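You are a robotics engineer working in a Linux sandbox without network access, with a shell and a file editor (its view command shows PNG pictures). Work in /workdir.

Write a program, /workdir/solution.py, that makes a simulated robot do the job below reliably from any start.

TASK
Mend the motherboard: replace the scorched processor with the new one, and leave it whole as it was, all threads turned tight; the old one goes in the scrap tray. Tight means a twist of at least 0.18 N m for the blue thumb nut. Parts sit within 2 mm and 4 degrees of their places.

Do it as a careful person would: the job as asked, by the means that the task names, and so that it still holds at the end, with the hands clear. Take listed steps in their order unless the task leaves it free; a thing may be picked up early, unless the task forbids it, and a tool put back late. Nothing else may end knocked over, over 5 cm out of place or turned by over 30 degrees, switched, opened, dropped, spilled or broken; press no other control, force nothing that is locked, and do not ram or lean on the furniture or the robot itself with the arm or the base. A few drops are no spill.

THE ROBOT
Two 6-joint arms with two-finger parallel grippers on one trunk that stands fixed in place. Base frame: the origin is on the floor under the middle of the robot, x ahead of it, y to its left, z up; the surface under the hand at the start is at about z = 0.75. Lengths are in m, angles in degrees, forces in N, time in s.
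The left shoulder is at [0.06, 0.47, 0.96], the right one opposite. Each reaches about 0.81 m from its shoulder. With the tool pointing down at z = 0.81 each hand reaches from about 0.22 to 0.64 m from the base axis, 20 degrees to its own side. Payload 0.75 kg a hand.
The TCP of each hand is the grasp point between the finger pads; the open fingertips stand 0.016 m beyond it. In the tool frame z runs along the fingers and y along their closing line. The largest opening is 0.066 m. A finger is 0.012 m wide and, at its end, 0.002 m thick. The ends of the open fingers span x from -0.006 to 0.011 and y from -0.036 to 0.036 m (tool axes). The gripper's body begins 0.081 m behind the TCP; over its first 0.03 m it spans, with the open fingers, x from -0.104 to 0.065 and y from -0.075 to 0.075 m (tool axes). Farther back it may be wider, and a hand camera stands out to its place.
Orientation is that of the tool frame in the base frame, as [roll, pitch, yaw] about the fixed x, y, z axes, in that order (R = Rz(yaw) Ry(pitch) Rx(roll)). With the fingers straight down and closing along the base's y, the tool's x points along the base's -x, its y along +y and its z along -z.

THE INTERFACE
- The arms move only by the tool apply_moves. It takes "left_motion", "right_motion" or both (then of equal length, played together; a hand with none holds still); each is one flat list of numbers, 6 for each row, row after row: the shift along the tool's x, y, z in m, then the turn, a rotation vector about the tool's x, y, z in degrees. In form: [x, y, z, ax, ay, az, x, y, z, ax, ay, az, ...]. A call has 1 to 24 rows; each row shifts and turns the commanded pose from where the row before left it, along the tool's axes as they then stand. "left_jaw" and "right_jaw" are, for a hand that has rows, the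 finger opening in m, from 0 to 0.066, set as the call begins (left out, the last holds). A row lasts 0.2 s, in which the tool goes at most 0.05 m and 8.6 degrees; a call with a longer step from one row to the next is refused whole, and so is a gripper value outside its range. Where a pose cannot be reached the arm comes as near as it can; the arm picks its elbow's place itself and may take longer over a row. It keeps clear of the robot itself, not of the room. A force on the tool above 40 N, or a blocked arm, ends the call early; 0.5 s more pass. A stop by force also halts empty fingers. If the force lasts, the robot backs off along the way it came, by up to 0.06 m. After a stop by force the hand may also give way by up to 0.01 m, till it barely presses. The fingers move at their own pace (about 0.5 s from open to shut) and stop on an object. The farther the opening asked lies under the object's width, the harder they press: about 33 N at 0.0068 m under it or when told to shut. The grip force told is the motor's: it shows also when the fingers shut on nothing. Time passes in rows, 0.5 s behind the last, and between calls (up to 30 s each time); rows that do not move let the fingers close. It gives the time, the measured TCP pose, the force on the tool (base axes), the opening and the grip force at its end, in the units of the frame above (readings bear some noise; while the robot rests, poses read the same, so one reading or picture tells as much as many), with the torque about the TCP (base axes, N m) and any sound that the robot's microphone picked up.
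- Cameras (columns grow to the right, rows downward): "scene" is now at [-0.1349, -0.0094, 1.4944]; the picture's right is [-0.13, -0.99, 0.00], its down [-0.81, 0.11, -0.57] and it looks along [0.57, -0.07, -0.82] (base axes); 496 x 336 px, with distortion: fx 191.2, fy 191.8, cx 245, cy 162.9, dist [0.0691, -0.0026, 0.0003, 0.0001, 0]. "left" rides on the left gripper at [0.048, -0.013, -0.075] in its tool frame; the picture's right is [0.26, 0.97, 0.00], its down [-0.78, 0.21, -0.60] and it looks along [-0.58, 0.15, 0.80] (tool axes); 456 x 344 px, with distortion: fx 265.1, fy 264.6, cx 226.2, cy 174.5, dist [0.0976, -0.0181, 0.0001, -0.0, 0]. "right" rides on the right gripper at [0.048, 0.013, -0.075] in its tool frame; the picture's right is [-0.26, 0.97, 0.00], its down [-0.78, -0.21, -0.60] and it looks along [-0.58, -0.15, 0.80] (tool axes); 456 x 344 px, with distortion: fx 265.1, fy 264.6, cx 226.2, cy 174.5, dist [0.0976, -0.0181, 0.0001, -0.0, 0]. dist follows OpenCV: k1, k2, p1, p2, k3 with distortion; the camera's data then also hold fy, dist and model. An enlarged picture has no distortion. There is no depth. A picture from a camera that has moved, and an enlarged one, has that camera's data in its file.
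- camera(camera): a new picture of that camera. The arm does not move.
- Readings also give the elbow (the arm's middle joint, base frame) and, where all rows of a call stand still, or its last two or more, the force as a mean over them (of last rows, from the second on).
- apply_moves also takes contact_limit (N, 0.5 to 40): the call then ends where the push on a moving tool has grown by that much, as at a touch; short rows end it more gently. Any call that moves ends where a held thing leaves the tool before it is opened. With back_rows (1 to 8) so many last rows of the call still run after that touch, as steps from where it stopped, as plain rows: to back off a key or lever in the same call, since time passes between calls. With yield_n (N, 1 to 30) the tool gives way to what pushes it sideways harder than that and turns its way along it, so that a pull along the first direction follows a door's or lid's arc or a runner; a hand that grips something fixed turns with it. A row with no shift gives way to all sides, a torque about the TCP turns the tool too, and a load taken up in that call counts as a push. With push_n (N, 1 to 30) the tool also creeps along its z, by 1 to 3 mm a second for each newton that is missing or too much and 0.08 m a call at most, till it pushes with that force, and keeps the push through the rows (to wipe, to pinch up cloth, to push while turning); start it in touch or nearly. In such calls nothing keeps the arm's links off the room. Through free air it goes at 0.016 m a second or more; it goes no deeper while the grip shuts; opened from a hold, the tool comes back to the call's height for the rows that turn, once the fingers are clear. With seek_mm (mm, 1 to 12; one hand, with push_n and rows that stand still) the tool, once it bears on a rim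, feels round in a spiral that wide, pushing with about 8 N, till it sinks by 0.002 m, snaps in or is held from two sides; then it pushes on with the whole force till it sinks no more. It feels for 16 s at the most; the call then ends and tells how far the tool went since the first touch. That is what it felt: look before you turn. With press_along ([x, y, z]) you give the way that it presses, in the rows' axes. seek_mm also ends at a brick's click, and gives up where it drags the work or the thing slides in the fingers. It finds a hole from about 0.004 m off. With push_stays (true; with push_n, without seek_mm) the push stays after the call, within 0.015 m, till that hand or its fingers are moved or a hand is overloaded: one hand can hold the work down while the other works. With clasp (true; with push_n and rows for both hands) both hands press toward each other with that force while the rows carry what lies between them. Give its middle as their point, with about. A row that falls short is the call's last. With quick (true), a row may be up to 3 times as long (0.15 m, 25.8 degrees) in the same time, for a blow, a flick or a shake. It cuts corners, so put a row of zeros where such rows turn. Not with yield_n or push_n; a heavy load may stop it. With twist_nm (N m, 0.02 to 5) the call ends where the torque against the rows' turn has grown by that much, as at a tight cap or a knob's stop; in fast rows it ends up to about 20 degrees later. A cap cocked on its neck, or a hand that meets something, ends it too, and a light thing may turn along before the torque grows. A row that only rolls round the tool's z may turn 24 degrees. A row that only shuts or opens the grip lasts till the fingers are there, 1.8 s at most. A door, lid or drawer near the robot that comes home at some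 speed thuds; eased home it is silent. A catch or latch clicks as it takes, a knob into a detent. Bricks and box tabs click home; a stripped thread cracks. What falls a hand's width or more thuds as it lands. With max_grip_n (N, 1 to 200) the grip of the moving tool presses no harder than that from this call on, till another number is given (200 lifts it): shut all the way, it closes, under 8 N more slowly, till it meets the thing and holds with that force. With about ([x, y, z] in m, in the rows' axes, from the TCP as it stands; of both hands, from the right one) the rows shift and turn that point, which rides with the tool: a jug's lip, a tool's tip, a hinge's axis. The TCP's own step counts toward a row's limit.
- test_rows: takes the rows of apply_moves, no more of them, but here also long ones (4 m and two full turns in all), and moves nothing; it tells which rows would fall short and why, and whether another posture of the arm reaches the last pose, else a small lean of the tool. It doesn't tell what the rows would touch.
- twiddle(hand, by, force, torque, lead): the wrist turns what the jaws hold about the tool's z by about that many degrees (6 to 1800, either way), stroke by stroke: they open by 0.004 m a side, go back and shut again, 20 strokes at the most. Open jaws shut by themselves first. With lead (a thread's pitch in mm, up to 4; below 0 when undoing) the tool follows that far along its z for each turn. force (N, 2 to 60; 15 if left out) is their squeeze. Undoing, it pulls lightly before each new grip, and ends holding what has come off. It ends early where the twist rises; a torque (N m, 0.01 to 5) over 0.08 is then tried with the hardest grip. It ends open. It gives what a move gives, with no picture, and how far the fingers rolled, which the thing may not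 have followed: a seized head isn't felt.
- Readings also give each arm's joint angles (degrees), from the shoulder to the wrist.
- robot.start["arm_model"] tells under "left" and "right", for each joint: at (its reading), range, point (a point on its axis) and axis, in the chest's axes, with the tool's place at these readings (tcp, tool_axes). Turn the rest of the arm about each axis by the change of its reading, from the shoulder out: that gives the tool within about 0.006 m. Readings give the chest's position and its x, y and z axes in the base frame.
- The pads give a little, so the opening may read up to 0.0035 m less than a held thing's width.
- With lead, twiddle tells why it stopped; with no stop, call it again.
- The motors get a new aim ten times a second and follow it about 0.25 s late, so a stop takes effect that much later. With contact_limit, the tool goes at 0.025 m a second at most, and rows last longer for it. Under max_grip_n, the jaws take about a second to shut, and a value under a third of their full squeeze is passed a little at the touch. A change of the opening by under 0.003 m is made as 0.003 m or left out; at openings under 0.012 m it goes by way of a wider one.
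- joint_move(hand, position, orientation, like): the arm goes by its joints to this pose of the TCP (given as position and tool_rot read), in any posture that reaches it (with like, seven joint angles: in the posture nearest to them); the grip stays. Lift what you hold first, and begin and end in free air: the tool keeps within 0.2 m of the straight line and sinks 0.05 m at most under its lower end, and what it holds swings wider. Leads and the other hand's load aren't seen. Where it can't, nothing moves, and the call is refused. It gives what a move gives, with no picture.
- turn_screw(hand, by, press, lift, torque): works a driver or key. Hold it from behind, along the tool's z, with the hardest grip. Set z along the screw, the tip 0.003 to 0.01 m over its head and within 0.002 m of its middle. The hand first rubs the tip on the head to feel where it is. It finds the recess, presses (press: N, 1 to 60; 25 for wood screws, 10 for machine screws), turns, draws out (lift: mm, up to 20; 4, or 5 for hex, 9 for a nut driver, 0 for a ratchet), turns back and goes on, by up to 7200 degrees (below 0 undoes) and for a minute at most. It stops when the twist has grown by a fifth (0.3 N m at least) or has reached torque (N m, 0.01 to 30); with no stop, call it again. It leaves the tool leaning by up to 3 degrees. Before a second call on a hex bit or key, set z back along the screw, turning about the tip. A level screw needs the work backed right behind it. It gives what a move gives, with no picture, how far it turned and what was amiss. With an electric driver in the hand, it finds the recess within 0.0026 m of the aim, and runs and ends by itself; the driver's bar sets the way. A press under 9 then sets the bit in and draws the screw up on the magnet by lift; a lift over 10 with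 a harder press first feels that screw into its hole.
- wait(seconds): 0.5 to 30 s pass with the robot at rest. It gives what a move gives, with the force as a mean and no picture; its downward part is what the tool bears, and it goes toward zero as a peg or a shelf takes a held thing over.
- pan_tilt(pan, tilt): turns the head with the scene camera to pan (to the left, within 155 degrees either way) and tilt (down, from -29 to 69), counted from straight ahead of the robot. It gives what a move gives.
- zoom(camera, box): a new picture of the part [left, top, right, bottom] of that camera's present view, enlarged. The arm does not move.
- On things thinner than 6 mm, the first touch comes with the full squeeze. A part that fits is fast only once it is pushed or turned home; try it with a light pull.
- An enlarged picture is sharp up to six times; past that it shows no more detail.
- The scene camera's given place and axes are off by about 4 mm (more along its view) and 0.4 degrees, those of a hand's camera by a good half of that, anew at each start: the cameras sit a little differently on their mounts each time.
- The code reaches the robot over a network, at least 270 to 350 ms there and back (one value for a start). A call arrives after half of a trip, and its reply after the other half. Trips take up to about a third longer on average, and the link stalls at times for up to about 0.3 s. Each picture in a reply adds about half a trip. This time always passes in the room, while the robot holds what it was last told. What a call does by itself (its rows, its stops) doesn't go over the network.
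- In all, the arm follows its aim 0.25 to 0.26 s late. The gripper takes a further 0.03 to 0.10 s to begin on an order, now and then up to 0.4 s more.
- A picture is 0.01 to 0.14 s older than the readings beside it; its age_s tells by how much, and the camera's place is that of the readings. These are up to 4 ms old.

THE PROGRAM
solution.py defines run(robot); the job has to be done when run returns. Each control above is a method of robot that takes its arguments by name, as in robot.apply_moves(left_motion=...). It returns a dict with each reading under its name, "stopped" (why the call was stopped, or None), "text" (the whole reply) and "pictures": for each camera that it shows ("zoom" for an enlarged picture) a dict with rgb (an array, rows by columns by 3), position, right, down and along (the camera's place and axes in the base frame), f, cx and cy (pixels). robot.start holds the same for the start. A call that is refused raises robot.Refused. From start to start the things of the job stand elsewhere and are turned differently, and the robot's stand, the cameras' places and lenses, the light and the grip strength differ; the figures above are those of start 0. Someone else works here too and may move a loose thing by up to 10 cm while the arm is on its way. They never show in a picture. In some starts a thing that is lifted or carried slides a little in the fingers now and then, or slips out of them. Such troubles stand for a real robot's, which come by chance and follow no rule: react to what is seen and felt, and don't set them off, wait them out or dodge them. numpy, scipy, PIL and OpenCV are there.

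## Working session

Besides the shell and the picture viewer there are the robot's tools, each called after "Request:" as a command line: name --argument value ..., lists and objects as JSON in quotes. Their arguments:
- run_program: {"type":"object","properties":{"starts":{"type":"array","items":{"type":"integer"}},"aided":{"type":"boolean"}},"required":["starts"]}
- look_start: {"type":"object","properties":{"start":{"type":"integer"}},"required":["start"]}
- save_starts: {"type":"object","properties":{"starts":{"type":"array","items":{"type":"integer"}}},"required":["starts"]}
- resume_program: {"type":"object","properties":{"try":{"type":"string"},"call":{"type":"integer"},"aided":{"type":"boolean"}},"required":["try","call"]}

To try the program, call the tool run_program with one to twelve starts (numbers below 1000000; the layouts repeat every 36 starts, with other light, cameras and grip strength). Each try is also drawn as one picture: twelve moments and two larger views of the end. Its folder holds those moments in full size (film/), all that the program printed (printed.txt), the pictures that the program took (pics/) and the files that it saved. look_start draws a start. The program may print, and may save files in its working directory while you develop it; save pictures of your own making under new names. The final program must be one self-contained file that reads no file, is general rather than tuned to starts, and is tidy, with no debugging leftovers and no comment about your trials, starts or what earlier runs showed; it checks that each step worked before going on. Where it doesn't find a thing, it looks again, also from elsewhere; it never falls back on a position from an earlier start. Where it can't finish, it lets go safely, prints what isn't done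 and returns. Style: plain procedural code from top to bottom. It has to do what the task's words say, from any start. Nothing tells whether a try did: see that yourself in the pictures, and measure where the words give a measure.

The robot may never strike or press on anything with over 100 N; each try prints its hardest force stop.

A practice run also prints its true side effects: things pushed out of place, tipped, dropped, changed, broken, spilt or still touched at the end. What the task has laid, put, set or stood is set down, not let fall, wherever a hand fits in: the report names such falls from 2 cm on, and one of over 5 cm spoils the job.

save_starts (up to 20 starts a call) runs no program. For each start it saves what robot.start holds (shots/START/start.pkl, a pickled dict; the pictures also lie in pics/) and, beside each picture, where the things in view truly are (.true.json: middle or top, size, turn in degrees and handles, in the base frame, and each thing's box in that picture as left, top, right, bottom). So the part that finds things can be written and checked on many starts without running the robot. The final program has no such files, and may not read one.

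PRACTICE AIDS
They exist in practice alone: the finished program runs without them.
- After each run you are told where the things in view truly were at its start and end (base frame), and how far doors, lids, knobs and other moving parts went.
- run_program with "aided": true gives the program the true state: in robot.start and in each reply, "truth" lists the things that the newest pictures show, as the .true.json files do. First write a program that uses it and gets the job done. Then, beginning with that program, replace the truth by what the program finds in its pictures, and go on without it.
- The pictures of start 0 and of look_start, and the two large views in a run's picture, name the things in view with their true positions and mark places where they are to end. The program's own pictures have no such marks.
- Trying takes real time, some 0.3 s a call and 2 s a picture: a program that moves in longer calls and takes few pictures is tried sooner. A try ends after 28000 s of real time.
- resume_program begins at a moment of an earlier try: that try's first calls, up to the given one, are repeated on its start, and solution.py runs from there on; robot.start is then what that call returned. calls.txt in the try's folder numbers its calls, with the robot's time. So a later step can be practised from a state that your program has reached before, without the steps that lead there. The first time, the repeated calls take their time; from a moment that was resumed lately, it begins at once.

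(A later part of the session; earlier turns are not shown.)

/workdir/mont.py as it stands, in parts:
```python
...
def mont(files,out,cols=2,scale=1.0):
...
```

View /workdir/pics/m1.png

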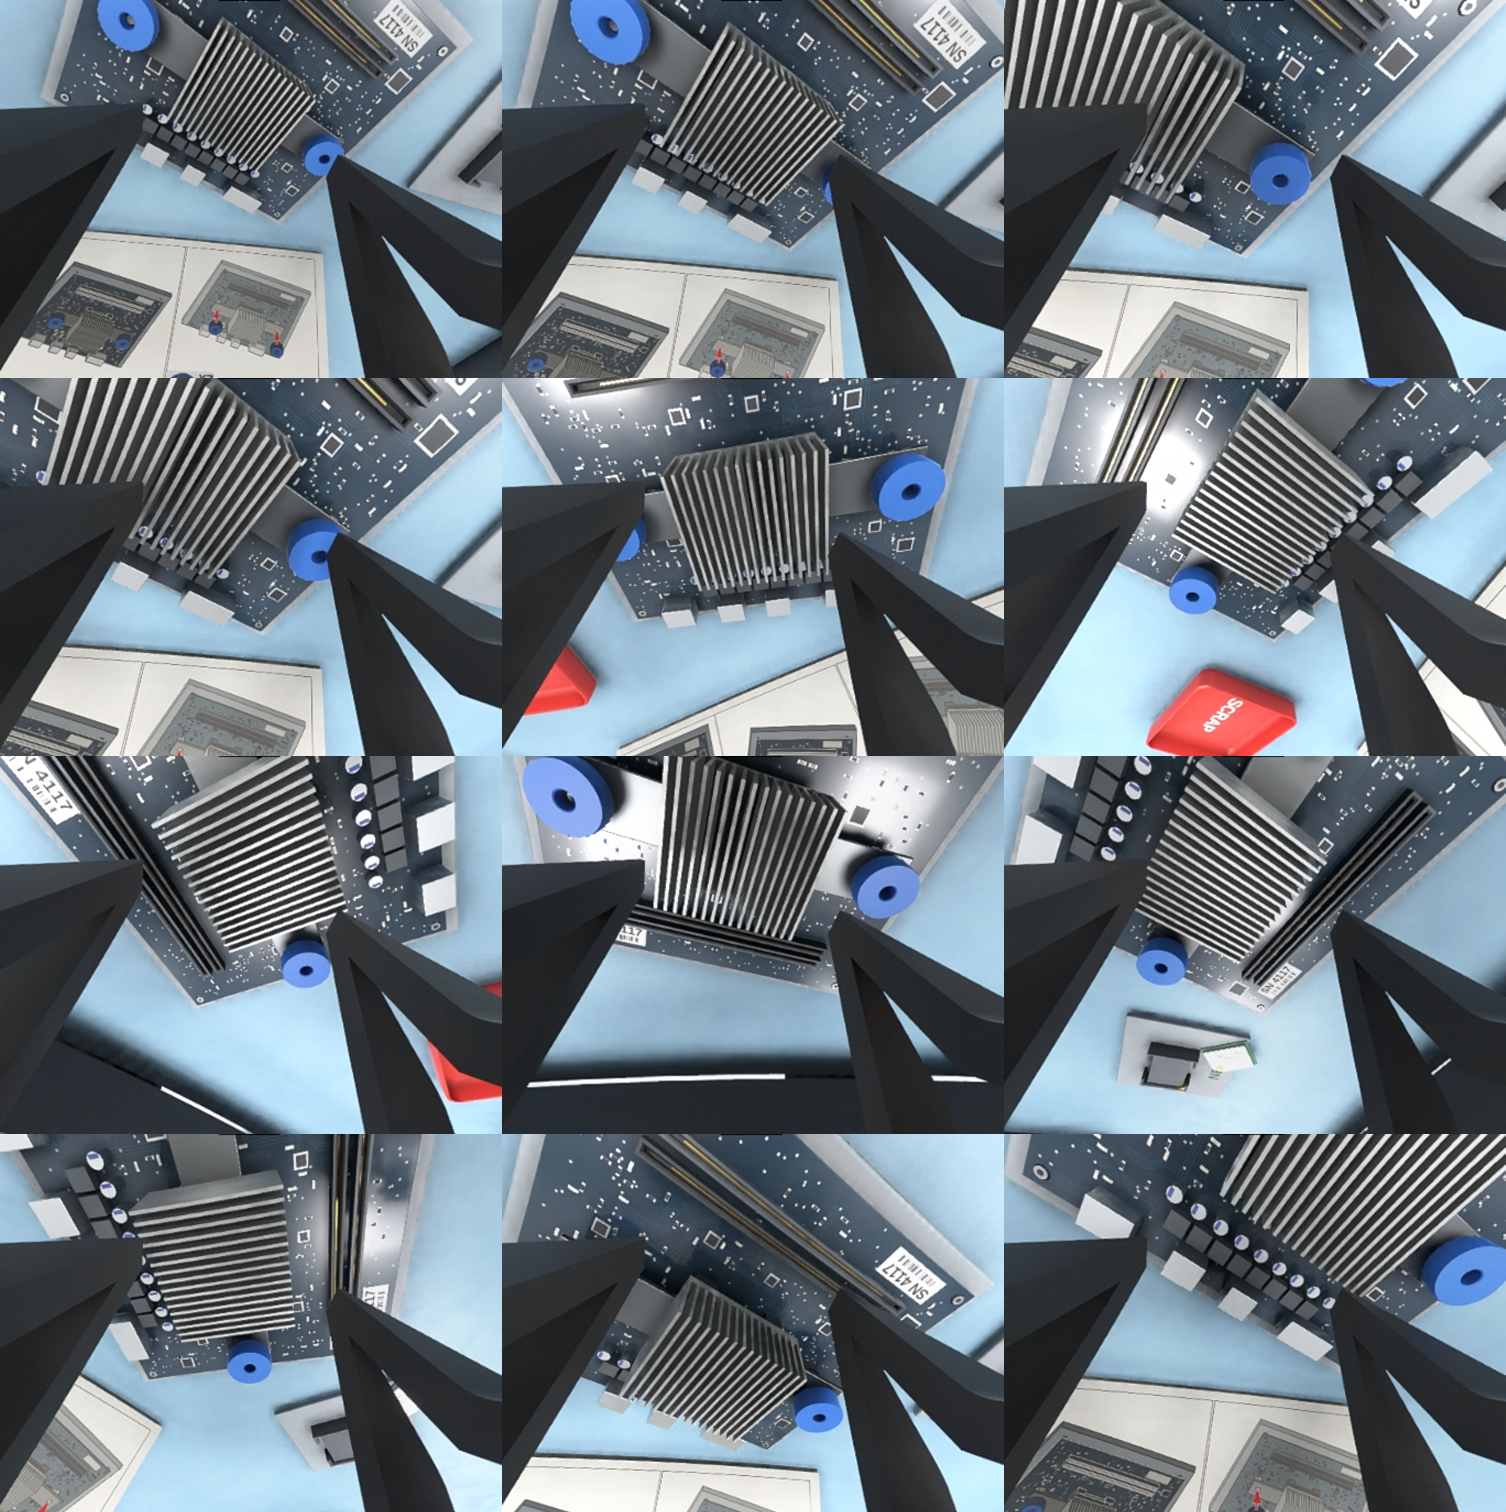

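View /workdir/pics/m2.png

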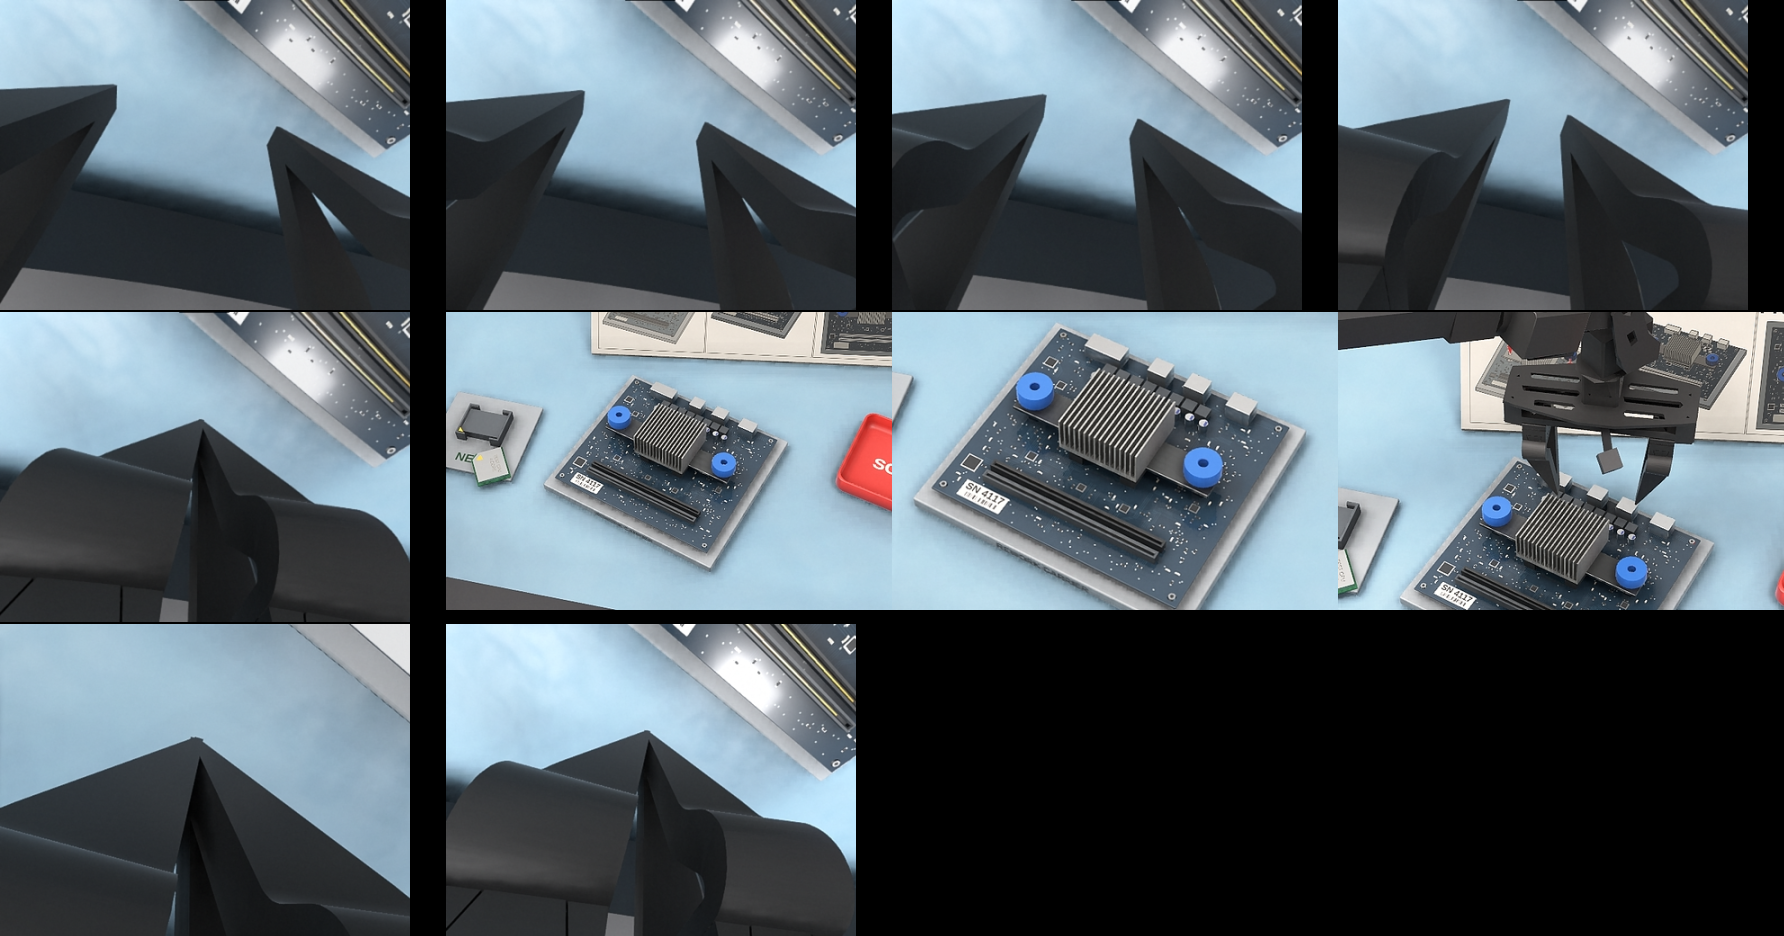

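```bash
cd /workdir; cat > geo.py <<'E'
import json,pickle,numpy as np,cv2
d=[];off=[]
for s in range(36):
    N={};T={}
    for c in ['scene','left','right']:
        for t in json.load(open(f'shots/{s}/pics/000_{c}.true.json'))['things']:
            if 'nut' in t['name']: N[tuple(t['centre'])]=t
            T[t['name']]=t
    if len(N)==2:
        a,b=map(np.array,N); d.append(np.linalg.norm(a-b))
    off.append(np.linalg.norm(np.array(T['heat sink']['centre'][:2])-T['returned motherboard']['centre'][:2]))
print(np.mean(d),np.std(d),len(d),np.mean(off))
def load(f):
    p={k:(np.array(v) if isinstance(v,list) else v) for k,v in json.load(open(f+'.json')).items()};p['rgb']=cv2.imread(f+'.png')[:,:,::-1];return p
def proj(p,P):
    d=P-p['position']; z=d@p['along']
    return np.stack([p['cx']+p['f']*(d@p['right'])/z, p['cy']+p['f']*(d@p['down'])/z],-1)
log=pickle.load(open('runs/005_start33/log.pkl','rb'))
p33=[r['pictures']['zoom'] for t,r in log if t=='zoom'][1]
out=[]
for p,c,yaw in [(load('runs/004_start1/pics/011_zoom'),(0.4327,-0.092),-79),(p33,(0.4043,0.1224),-108)]:
    a=np.radians(yaw);u=np.array([np.cos(a),np.sin(a),0]);v=np.array([-np.sin(a),np.cos(a),0])
    g=(np.arange(880)-440)*0.00025
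    P=np.array([*c,0.766])+g[None,:,None]*u-g[:,None,None]*v
    m=proj(p,P).astype(np.float32)
    out.append(cv2.remap(np.ascontiguousarray(p['rgb'][:,:,::-1]),m[...,0],m[...,1],cv2.INTER_CUBIC))
cv2.imwrite('pics/m1.png',np.hstack(out))
E
python3 geo.py
```

```text
0.13191424395665716 0.0004333553958340051 36 0.005096928566507047
```

View /workdir/pics/m1.png

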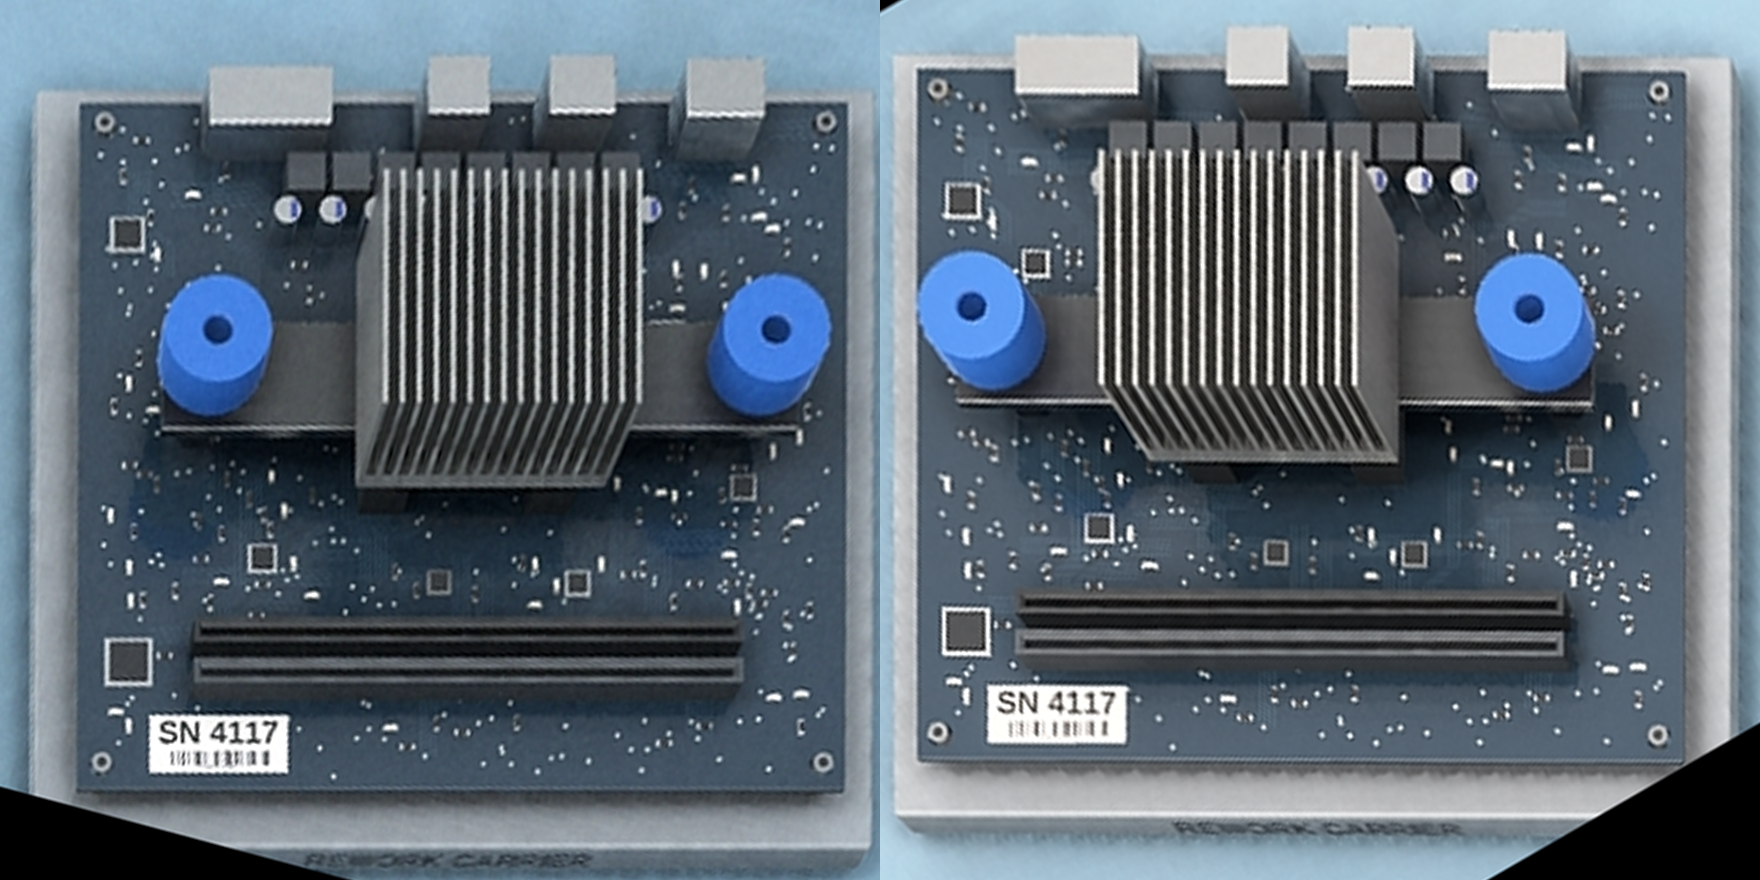

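```bash
cd /workdir; cat > vis.py <<'E'
import numpy as np, cv2
from scipy.spatial.transform import Rotation as Rot
from scipy.optimize import least_squares
PCB_Z=0.766
def pose(p=(0,0,0),rotvec=(0,0,0)):
    T=np.eye(4);T[:3,:3]=Rot.from_rotvec(rotvec).as_matrix();T[:3,3]=p;return T
def flat(p,yaw): return pose(p,(0,0,yaw))
inv=np.linalg.inv
def apply(T,P): return np.asarray(P,float)@T[:3,:3].T+T[:3,3]
def rotvec(T): return Rot.from_matrix(T[:3,:3]).as_rotvec()
def camT(p):
    T=np.eye(4);T[:3,:3]=Rot.from_matrix(np.column_stack([p['right'],p['down'],p['along']])).as_matrix();T[:3,3]=p['position'];return T
def toolT(r,h):
    T=np.eye(4);T[:3,:3]=Rot.from_euler('xyz',r[h+'_tool_rot'],degrees=True).as_matrix();T[:3,3]=r[h+'_position'];return T
def project(p,T,P):
    Q=apply(inv(T),P);z=np.maximum(Q[...,2],1e-3);x=Q[...,0]/z;y=Q[...,1]/z
    k=p.get('dist',np.zeros(5));r2=np.minimum(x*x+y*y,2.0);s=1+k[0]*r2+k[1]*r2*r2
    xd=x*s+2*k[2]*x*y+k[3]*(r2+2*x*x);yd=y*s+k[2]*(r2+2*y*y)+2*k[3]*x*y
    return np.stack([p['cx']+p['f']*xd,p['cy']+p.get('fy',p['f'])*yd],-1)
def K(p): return np.array([[p['f'],0,p['cx']],[0,p.get('fy',p['f']),p['cy']],[0,0,1.]])
def rays(p,T,uv):
    n=cv2.undistortPoints(np.asarray(uv,float).reshape(-1,1,2),K(p),np.asarray(p.get('dist',np.zeros(5)),float)).reshape(-1,2)
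    return np.column_stack([n,np.ones(len(n))])@T[:3,:3].T
def onplane(p,T,uv,z):
    d=rays(p,T,uv);return T[:3,3]+d*((z-T[2,3])/d[:,2])[:,None]
def rectify(p,T,img,z,half,step,c=(0,0)):
    g=np.arange(-half,half+step/2,step);X,Y=np.meshgrid(g+c[0],g+c[1])
    m=project(p,T,np.stack([X,Y,np.full_like(X,z)],-1)).astype(np.float32)
    return cv2.remap(img,m[...,0],m[...,1],cv2.INTER_LINEAR)
def gray(p): return cv2.cvtColor(np.ascontiguousarray(p['rgb']),cv2.COLOR_RGB2GRAY).astype(np.float32)
def peak(R):
    _,v,_,(x,y)=cv2.minMaxLoc(R)
    if 0<x<R.shape[1]-1 and 0<y<R.shape[0]-1:
        f=lambda a,b,c:0.5*(a-c)/min(a-2*b+c,-1e-9)
        return np.array([x+f(*R[y,x-1:x+2]),y+f(*R[y-1:y+2,x])]),v
    return np.array([x,y],float),0
HOLES=np.array([[x,y,PCB_Z] for x in(-.09,.09) for y in(-.085,.075)])
def fitpose(p,T0,P,uv,sp=0.02,sr=0.1,about=None):
    def mk(x): 
        T=T0@pose((0,0,0),x[3:]);T[:3,3]+=x[:3];return T
    def res(x): return np.concatenate([(project(p,mk(x),P)-uv).ravel()/0.4,x[:3]/sp,x[3:]/sr])
    s=least_squares(res,np.zeros(6),loss='soft_l1',x_scale=[1e-3]*3+[1e-2]*3)
    T=mk(s.x);return T,np.linalg.norm(project(p,T,P)-uv,axis=1)
def scene_board(p,T):
    g=gray(p);st=0.00025
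    a=np.arange(-16,17)*st;r=np.hypot(*np.meshgrid(a,a));ring=cv2.GaussianBlur(((r>.0013)&(r<.0028)).astype(np.float32),(0,0),1.5)
    maps=[cv2.matchTemplate(rectify(p,T,g,PCB_Z,0.016,st,h),ring,cv2.TM_CCOEFF_NORMED) for h in HOLES]
    pk=[peak(m) for m in maps];print([round(v,2) for _,v in pk])
    uv=project(p,T,np.array([h+[*((q-48)*st),0] for h,(q,v) in zip(HOLES,pk)]))
    return fitpose(p,T,HOLES,uv)
BOXES=[(-.03,.03,-.028,.028,.779,.815),(-.079,.079,-.013,.013,.783,.801),(-.068,.068,-.066,-.05,.766,.774),(-.065,.075,.03,.08,.766,.78)]
def boxmask(p,T,boxes,grow):
    m=np.zeros(p['rgb'].shape[:2],np.uint8)
    for b in boxes:
        P=np.array([[x,y,z] for x in np.linspace(b[0]-grow,b[1]+grow,5) for y in(b[2]-grow,b[3]+grow) for z in b[4:]])
        cv2.fillConvexPoly(m,cv2.convexHull(np.clip(project(p,T,P),-5000,5000).astype(np.int32)),1)
    return m
ST=0.0005;HALF=0.13
def specks(p,T,grow,blur):
    g=gray(p)
    free=rectify(p,T,(1-boxmask(p,T,BOXES,grow)).astype(np.float32),PCB_Z,HALF,ST)>0.99
    r=rectify(p,T,cv2.GaussianBlur(g,(0,0),0.6),PCB_Z,HALF,ST)
    t=cv2.morphologyEx(r,cv2.MORPH_TOPHAT,np.ones((9,9),np.uint8))*free
    return cv2.GaussianBlur(t,(0,0),blur),free
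def locate(p,T,sp,sT,verbose=False):
    for size,reach,blur,tol in[(28,44,2.2,5),(16,8,1.2,2),(12,4,1.0,1.2)]:
        ref,rfree=specks(sp,sT,0.001,blur);cur,cfree=specks(p,T,0.001,blur)
        P=[];Q=[];stp=size*2//3
        for y in np.arange(-.09+size*ST,.0801-size*ST,stp*ST):
            for x in np.arange(-.095+size*ST,.0951-size*ST,stp*ST):
                i,j=round((y+HALF)/ST),round((x+HALF)/ST)
                w=np.s_[i-size:i+size+1,j-size:j+size+1]
                if (rfree[w]&cfree[w]).mean()<0.6 or ref[w].std()<3: continue
                n=size+reach
                q,v=peak(cv2.matchTemplate(cur[i-n:i+n+1,j-n:j+n+1],ref[w],cv2.TM_CCOEFF_NORMED))
                if v>(0.4 if reach>20 else 0.6):
                    e=(ref[w]-ref[w].mean()).clip(0)**2;a=np.arange(-size,size+1)
                    c=np.array([(j+e.sum(0)@a/e.sum())*ST-HALF,(i+e.sum(1)@a/e.sum())*ST-HALF,PCB_Z]);P.append(c);Q.append(c+[*((q-reach)*ST),0])
        if len(P)<6: return None,0,0
        P=np.array(P);uv=project(p,T,np.array(Q))
        n=rays(p,np.eye(4),uv)[:,:2]*p['f']
        H,ok=cv2.findHomography(P[:,:2],n,cv2.RANSAC,tol)
        ok=ok.ravel()>0
        T,e=fitpose(p,T,P[ok],uv[ok])
        if verbose: print('   ',len(P),ok.sum(),np.median(e))
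    return T,ok.sum(),np.median(e)
E
cat > t1.py <<'E'
from vis import *
import pickle,time
np.set_printoptions(precision=2,suppress=True,linewidth=200)
log=pickle.load(open('runs/005_start33/log.pkl','rb'))
sp=[r['pictures']['zoom'] for t,r in log if t=='zoom'][1]
B=flat((0.4043,0.1224,0),np.radians(-108))
sT,e=scene_board(sp,inv(B)@camT(sp));print(e)
out=[]
for t,r in log[:27]:
    if t=='move': last=r
    if t=='left':
        p=r['pictures']['left'];T0=inv(B)@camT(p);t0=time.time()
        T,n,e=locate(p,T0,sp,sT,True)
        if T is None: print('fail');continue
        X=inv(toolT(last,'left'))@camT(p)
        tool=B@T@inv(X);rd=toolT(last,'left')
        print(n,round(e,2),(tool[:3,3]-rd[:3,3])*1000,np.degrees(rotvec(tool@inv(rd))),last['left_joint angles'],round(time.time()-t0,2))
        out.append((p,T))
pickle.dump(out,open('views.pkl','wb'))
E
python3 t1.py
```

```text
[0, 0, 0.83, 0]
[0.21 0.23 0.15 0.15]
    23 23 0.2736828907253618
    148 148 0.20864115602682928
    268 268 0.24125747178412518
268 0.24 [-3.31 -0.5  -4.18] [-0.74 -1.13  2.71] [45.9, 30.3, 0.0, 78.3, -0.1, 72.8, 45.5] 0.68
    21 20 0.34468174886378955
    143 143 0.21271610789546638
    264 263 0.25657472919356833
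263 0.26 [-2.54 -0.5  -4.3 ] [-0.83 -0.95  2.68] [45.9, 33.2, 0.0, 80.6, -0.1, 66.9, 45.6] 0.61
    23 23 0.35388464301730804
    117 116 0.21019585255571627
    197 193 0.21473956932956811
193 0.21 [-2.11  0.34 -4.34] [-0.89 -1.02  2.65] [40.7, 31.1, 0.0, 90.4, 0.9, 58.3, 38.5] 0.59
    20 18 0.35632531448432003
    98 98 0.23520768131030068
    173 167 0.22120133392928626
167 0.22 [-2.14  0.4  -4.53] [-1.05 -0.96  2.64] [41.8, 34.3, 0.0, 84.5, 0.3, 62.0, 41.1] 0.56
    33 29 0.31281013684691544
    154 154 0.28564466506622516
    266 250 0.33272474912627836
250 0.33 [ 0.12  0.36 -4.36] [-0.86 -0.91  2.63] [45.9, 34.2, 0.0, 81.4, -0.1, 66.5, 1.3] 0.67
    17 9 3.404208942325485
fail
    18 9 1.2203510916529519
    11 9 0.2315484695547579
    12 11 0.5330418905211107
11 0.53 [-73.44  73.64 -30.43] [-35.62 -24.65  33.37] [45.9, 34.2, 0.0, 81.2, -0.1, 66.5, -103.8] 0.75
    14 6 0.71901009521019
fail
    23 13 0.3771331040357524
    111 111 0.3321803887942964
    213 207 0.3407001564073261
207 0.34 [-2.48 -5.17 -5.15] [-0.77 -0.12  2.82] [45.9, 34.1, 0.0, 81.1, 0.1, 66.3, 135.2] 0.6
    21 11 1.3987487405024797
    43 36 0.2293599934084095
    178 176 0.25012060878239895
176 0.25 [-3.75 -1.79 -2.69] [-1.6  -0.62  2.76] [45.8, 34.1, 0.0, 81.1, 0.1, 66.6, 91.0] 0.67
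    71 62 0.5336498481098496
    239 230 0.21658426881621234
    386 381 0.2531126802752941
381 0.25 [-3.18 -0.42 -4.78] [-0.96 -1.03  2.69] [49.4, 31.8, 0.0, 90.1, 0.0, 60.1, 49.8] 0.88
fail
```

```bash
cd /workdir; cat > t2.py <<'E'
from vis import *
import pickle,mont
np.set_printoptions(precision=4,suppress=True,linewidth=200)
log=pickle.load(open('runs/005_start33/log.pkl','rb'))
ims=[]
for t,r in log:
    if t=='move': last=r
    if t=='left':
        p=r['pictures']['left'];X=inv(toolT(last,'left'))@camT(p);w=last['left_grip_width']
        ims.append((p,X,w))
print(np.mean([X for p,X,w in ims],0))
out=[]
for p,X,w in [ims[12],ims[15]]:
    S=5;x0,y0=100,80
    im=cv2.resize(p['rgb'][y0:y0+130,x0:x0+250,::-1],None,fx=S,fy=S,interpolation=cv2.INTER_CUBIC)
    im=(255*(im/255.)**0.5).astype(np.uint8)
    for y in(-w/2,w/2):
        for x in(-.006,.006):
            for z in (0.016,0):
                u=(project(p,X,np.array([x,y,z]))-[x0,y0]+.5)*S-.5
                cv2.circle(im,tuple(u.round().astype(int)),3,(0,0,255) if z else (0,255,0),-1)
    out.append(im)
mont.mont(out,'pics/m1.png',1)
for s in range(6):
    d=pickle.load(open(f'shots/{s}/start.pkl','rb'))
    for h in('left','right'):
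        p=d['pictures'][h];X=inv(toolT(d,h))@camT(p);print(h,X[:3,3],np.degrees(rotvec(X)),p['f'],p['cx'],p['cy'],p['dist'],p['rgb'].shape,d['pictures']['scene']['f'])
E
python3 t2.py
```

```text
[[ 0.2532 -0.7764 -0.5772  0.0476]
 [ 0.9674  0.2034  0.1509 -0.0126]
 [ 0.0003 -0.5966  0.8025 -0.0766]
 [ 0.      0.      0.      1.    ]]
left [ 0.0473 -0.0119 -0.0762] [-31.19   -24.0968  72.3891] 265.1 226.2 174.5 [ 0.0976 -0.0181  0.0001 -0.      0.    ] (344, 456, 3) 191.2
right [ 0.0475  0.0125 -0.0748] [-25.7436 -33.4456 100.7632] 265.1 226.2 174.5 [ 0.0976 -0.0181  0.0001 -0.      0.    ] (344, 456, 3) 191.2
left [ 0.0481 -0.0133 -0.0764] [-31.2225 -23.8413  72.5464] 265.1 226.2 174.5 [ 0.0976 -0.0181  0.0001 -0.      0.    ] (344, 456, 3) 249.9
right [ 0.0478  0.0126 -0.075 ] [-25.7556 -33.3009 100.9098] 265.1 226.2 174.5 [ 0.0976 -0.0181  0.0001 -0.      0.    ] (344, 456, 3) 249.9
left [ 0.0481 -0.0127 -0.0759] [-31.177  -23.998   72.4045] 265.1 226.2 174.5 [ 0.0976 -0.0181  0.0001 -0.      0.    ] (344, 456, 3) 188.0
right [ 0.0478  0.0129 -0.0751] [-25.7316 -33.3416 100.8302] 265.1 226.2 174.5 [ 0.0976 -0.0181  0.0001 -0.      0.    ] (344, 456, 3) 188.0
left [ 0.0484 -0.0131 -0.0762] [-31.2131 -23.9547  72.381 ] 265.1 226.2 174.5 [ 0.0976 -0.0181  0.0001 -0.      0.    ] (344, 456, 3) 193.1
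right [ 0.048   0.0127 -0.0748] [-25.7631 -33.2802 100.7453] 265.1 226.2 174.5 [ 0.0976 -0.0181  0.0001 -0.      0.    ] (344, 456, 3) 193.1
left [ 0.0472 -0.0116 -0.0768] [-31.0165 -23.9453  72.3925] 265.1 226.2 174.5 [ 0.0976 -0.0181  0.0001 -0.      0.    ] (344, 456, 3) 254.1
right [ 0.0474  0.0126 -0.075 ] [-25.6432 -33.3863 100.6941] 265.1 226.2 174.5 [ 0.0976 -0.0181  0.0001 -0.      0.    ] (344, 456, 3) 254.1
left [ 0.0482 -0.013  -0.0763] [-31.2012 -23.967   72.3444] 265.1 226.2 174.5 [ 0.0976 -0.0181  0.0001 -0.      0.    ] (344, 456, 3) 257.8
right [ 0.048   0.0128 -0.0747] [-25.6774 -33.4164 100.7212] 265.1 226.2 174.5 [ 0.0976 -0.0181  0.0001 -0.      0.    ] (344, 456, 3) 257.8
```

View /workdir/pics/m1.png

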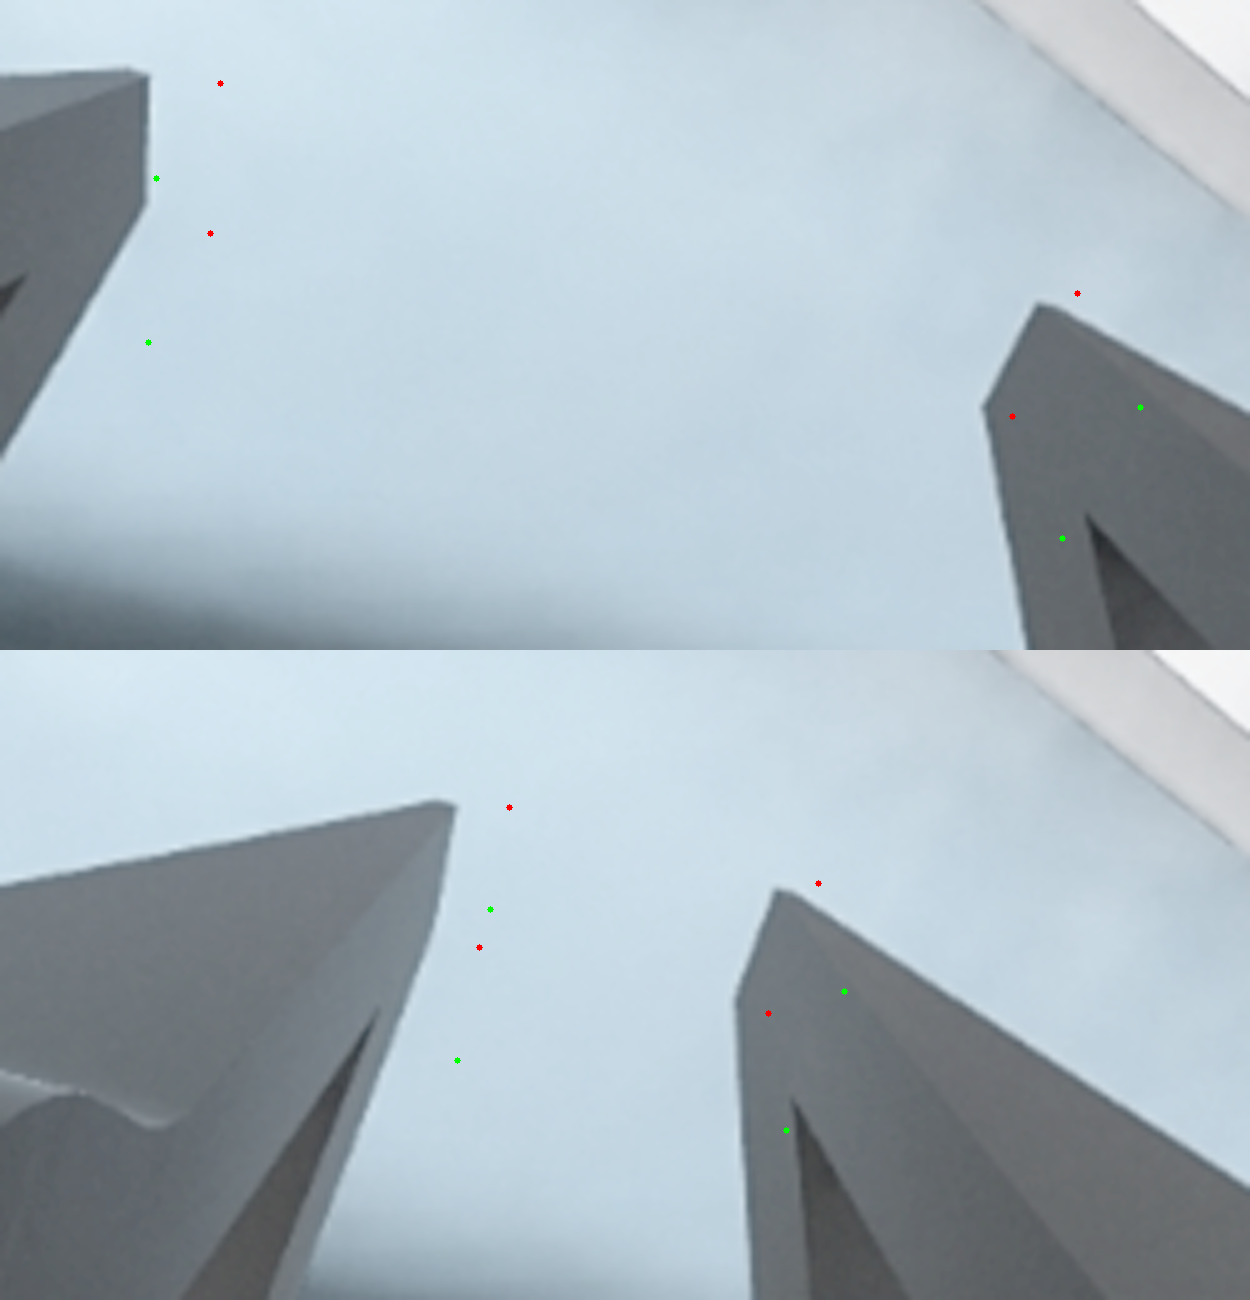

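```bash
cd /workdir; cat > kin.py <<'E'
from vis import *
J6=[0,1,3,4,5,6]
def make_arm(start,h):
    m=start['arm_model'][h];C=np.array(start['chest position'])
    T=np.eye(4);T[:3,:3]=Rot.from_matrix(np.array(m['tool_axes']).T).as_matrix();T[:3,3]=C+m['tcp']
    ax=np.array(m['axis'])[J6];ax/=np.linalg.norm(ax,axis=1)[:,None]
    return dict(h=h,at=np.radians(m['at'])[J6],pt=np.array(m['point'])[J6]+C,ax=ax,T=T,rng=np.radians(m['range'])[J6])
def fk(a,q):
    R=np.eye(3);p=np.zeros(3);A=[];P=[]
    Rs=Rot.from_rotvec(a['ax']*(q-a['at'])[:,None]).as_matrix()
    for r,ax,pt in zip(Rs,a['ax'],a['pt']):
        A.append(R@ax);P.append(R@pt+p);p=p+R@(pt-r@pt);R=R@r
    T=np.eye(4);T[:3,:3]=R;T[:3,3]=p;T=T@a['T']
    return T,np.vstack([np.cross(A,T[:3,3]-np.array(P)).T,np.array(A).T])
def gap(A,B): return np.r_[B[:3,3]-A[:3,3],Rot.from_matrix(B[:3,:3]@A[:3,:3].T).as_rotvec()]
def ik(a,T,q):
    for i in range(30):
        F,J=fk(a,q);d=np.linalg.solve(J.T@J+1e-7*np.eye(6),J.T@gap(F,T));q=q+d/max(1,np.abs(d).max()/0.3)
        if np.abs(d).max()<1e-7:break
    return q
def qmeas(a,r):
    q=np.radians(r[a['h']+'_joint angles'])[J6];return ik(a,toolT(r,a['h']),q)
def row(A,B):
    D=inv(A)@B;return [*D[:3,3],*np.degrees(rotvec(D))]
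E
cat > solution.py <<'E'
import sys;sys.path.insert(0,'/workdir')
from kin import *
import pickle
def run(robot):
    np.set_printoptions(precision=2,suppress=True,linewidth=200)
    a=make_arm(robot.start,'left')
    log=[]
    r=robot.joint_move(hand='right',position=[0.25,-0.55,1.05],orientation=[180,0,180])
    r=robot.joint_move(hand='left',position=[0.42,0.05,0.89],orientation=[180,0,180])
    cmd=pose([0.42,0.05,0.89],[0,np.pi,0])
    q0=ik(a,cmd,qmeas(a,r))
    def go(qs,tag):
        nonlocal cmd
        rows=[]
        for q in qs:
            T=fk(a,q)[0];rows+=row(cmd,T);cmd=T
        r=robot.apply_moves(left_motion=[float(x) for x in rows])
        q=qmeas(a,r);J=fk(a,q)[1]
        print(tag,np.degrees(qs[-1]-q0)[0].round(2),np.degrees(q-q0),gap(cmd,toolT(r,'left'))[:3]*1000,J.T@np.r_[r['left_ft_force'],r['left_ft_torque']],r['stopped'] or '')
        log.append((qs,r))
    for d in list(np.arange(1,8)*0.2)+list(np.arange(6,-8,-1)*.2)+list(np.arange(-6,4)*.2):
        go([q0+np.radians(d)*np.array([1,1,-1,1,1,1])],'ramp')
    A=np.radians([0.4,0.7,-0.6,0.5,0.5,0.5])
    for d in [0,0.1,0.2,0.1,0,-0.1,-0.2,0]:
        c=q0+np.radians(d)*np.array([1,1,-1,1,1,1])
        go([c+A*s*(-1)**k for k,s in enumerate(np.linspace(1.5,0.4,12))]+[c],'dith')
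    for d in [0.1,0.2,0.1,0,-0.1,-0.2,0]:
        c=q0+np.radians(d)*np.array([1,1,-1,1,1,1])
        go([c+A*s*(-1)**k for k,s in enumerate(np.linspace(2.5,0.5,20))]+[c],'dith2')
    pickle.dump(log,open('log.pkl','wb'))
E
```

```text
(no output)
```

Request:
run_program --starts '[33]'

```text
start 33: the program ran to its end; ended at 98 s after 48 calls; force stops 0; side effects: none; picture: runs/006_start33/film.png
truly, at the start (base frame, m): returned motherboard middle [0.399, 0.124, 0.772], turned -108.0 degrees; new processor middle [0.356, 0.32, 0.759], turned -148.0 degrees; heat sink middle [0.404, 0.122, 0.797], turned -108.0 degrees; blue thumb nut middle [0.425, 0.185, 0.794], turned -108.0 degrees; blue thumb nut middle [0.384, 0.06, 0.794], turned -108.0 degrees; scrap tray top [0.443, -0.138, 0.754], turned -106.0 degrees; scrap tray middle [0.443, -0.138, 0.761], turned -106.0 degrees; processor holder middle [0.399, 0.344, 0.76], turned -92.0 degrees; processor change leaflet middle [0.678, 0.062, 0.883], turned -82.0 degrees
truly, at the end (base frame, m): returned motherboard middle [0.399, 0.124, 0.772], turned -108.0 degrees; new processor middle [0.356, 0.32, 0.759], turned -148.0 degrees; heat sink middle [0.404, 0.122, 0.797], turned -108.0 degrees; blue thumb nut middle [0.425, 0.185, 0.794], turned -108.0 degrees; blue thumb nut middle [0.384, 0.06, 0.794], turned -108.0 degrees; scrap tray top [0.443, -0.138, 0.754], turned -106.0 degrees; scrap tray middle [0.443, -0.138, 0.761], turned -106.0 degrees; processor change leaflet middle [0.678, 0.062, 0.883], turned -82.0 degrees; processor holder middle [0.399, 0.344, 0.76], turned -92.0 degrees; folded yellow t-shirt middle [0.577, -0.426, 0.779], turned -89.0 degrees
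-0.09 -1.01 -0.01] 
ramp -0.8 [-0.83  1.06  1.18 -1.14 -0.83 -0.95] [ -1.58   3.92 -19.89] [ 0.21 -1.05 -5.23 -0.06 -4.4  -0.05] 
ramp -0.6 [-0.74  0.94  1.03 -0.76 -0.36 -0.84] [ -1.65   4.78 -16.99] [-0.25  0.39 -0.74 -0.2  -0.85 -0.03] 
ramp -0.4 [-0.4   0.95  1.04 -0.62 -0.53 -0.51] [ -2.11   3.53 -16.29] [ 0.01  0.58 -0.37 -0.11 -0.72 -0.05] 
ramp -0.2 [-0.29  0.9   1.08 -0.47 -0.53 -0.43] [ -1.26   4.27 -15.09] [-0.21  1.44  1.2  -0.16  0.23 -0.03] 
ramp 0.0 [ 0.01  0.92  1.04 -0.47 -0.51 -0.22] [ -1.4   3.9 -14.2] [-0.51  0.21 -0.48 -0.31 -0.54 -0.05] 
ramp 0.2 [ 0.    0.89  0.97  0.13 -0.32  0.17] [ -1.03   4.52 -12.71] [-0.02  2.01  3.47 -0.11  2.19 -0.03] 
ramp 0.4 [0.38 1.03 0.07 0.28 0.43 0.44] [-1.45  2.62 -8.52] [ 0.54  2.06  4.72  0.09  3.42 -0.01] 
ramp 0.6 [ 0.43  1.18 -0.26  0.35  0.68  0.47] [ 0.34  3.52 -7.34] [ 0.24  1.1   3.78 -0.1   3.07 -0.04] 
dith 0.0 [-0.1   1.13  0.45 -0.15  0.27 -0.1 ] [ -1.7   4.3 -13.2] [0.35 2.11 3.5  0.11 2.18 0.04] 
dith 0.1 [ 0.09  1.16  0.43 -0.02 -0.03 -0.02] [ -1.67   2.81 -12.95] [ 0.08  0.24  0.22 -0.02  0.01  0.03] 
dith 0.2 [ 0.08  1.2   0.72  0.01  0.07 -0.04] [ -1.73   4.82 -14.31] [-0.06  2.48  2.85 -0.07  1.32 -0.01] 
dith 0.1 [-0.02  1.18  0.06 -0.02  0.32 -0.03] [ -0.67   3.21 -11.25] [ 0.11  0.13 -0.05 -0.05 -0.08 -0.03] 
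dith 0.0 [-0.03  1.25 -0.04 -0.16  0.5  -0.12] [ -1.5   3.  -11.8] [-0.41  2.34  4.04 -0.24  2.58  0.02] 
dith -0.1 [-0.22  1.11  0.63  0.03 -0.25 -0.34] [ -1.63   2.99 -14.35] [ 0.4  -1.4  -2.98  0.27 -2.    0.02] 
dith -0.2 [-0.28  1.12  0.83 -0.18 -0.37 -0.47] [ -1.96   3.37 -15.89] [ 0.29 -0.67 -3.36 -0.01 -2.93 -0.01] 
dith 0.0 [-0.05  1.09 -0.07 -0.17  0.55 -0.14] [ -1.2   3.  -10.1] [-0.04  1.43  3.38 -0.05  2.5   0.01] 
dith2 0.1 [ 0.03  1.7  -0.06  0.07  0.28 -0.09] [ -1.37   2.71 -15.55] [-0.11 -0.11 -1.64 -0.08 -1.49 -0.01] 
dith2 0.2 [0.11 1.74 0.22 0.1  0.24 0.08] [ -1.73   3.82 -16.91] [-0.08  1.    0.04 -0.1  -0.57  0.03] 
dith2 0.1 [ 0.02  1.71  0.19  0.16  0.21 -0.03] [ -2.07   3.31 -16.95] [-0.2   0.68 -0.74 -0.04 -1.07  0.04] 
dith2 0.0 [-0.12  1.52  0.52 -0.06  0.02 -0.13] [ -1.8   4.2 -17.3] [-0.26  1.98  1.47 -0.14  0.27  0.02] 
dith2 -0.1 [-0.11  1.46  0.4  -0.15 -0.   -0.2 ] [ -2.23   2.99 -16.55] [-0.27  0.28 -0.57 -0.19 -0.62 -0.01] 
dith2 -0.2 [-0.21  1.2   0.38 -0.31  0.14 -0.38] [ -2.16   3.17 -14.39] [-0.23  0.58 -0.27  0.07 -0.54 -0.02] 
dith2 0.0 [-0.05  1.33  0.75  0.07 -0.17 -0.18] [ -2.7   3.5 -16.6] [ 0.16 -0.1  -1.64  0.09 -1.44  0.03]
```

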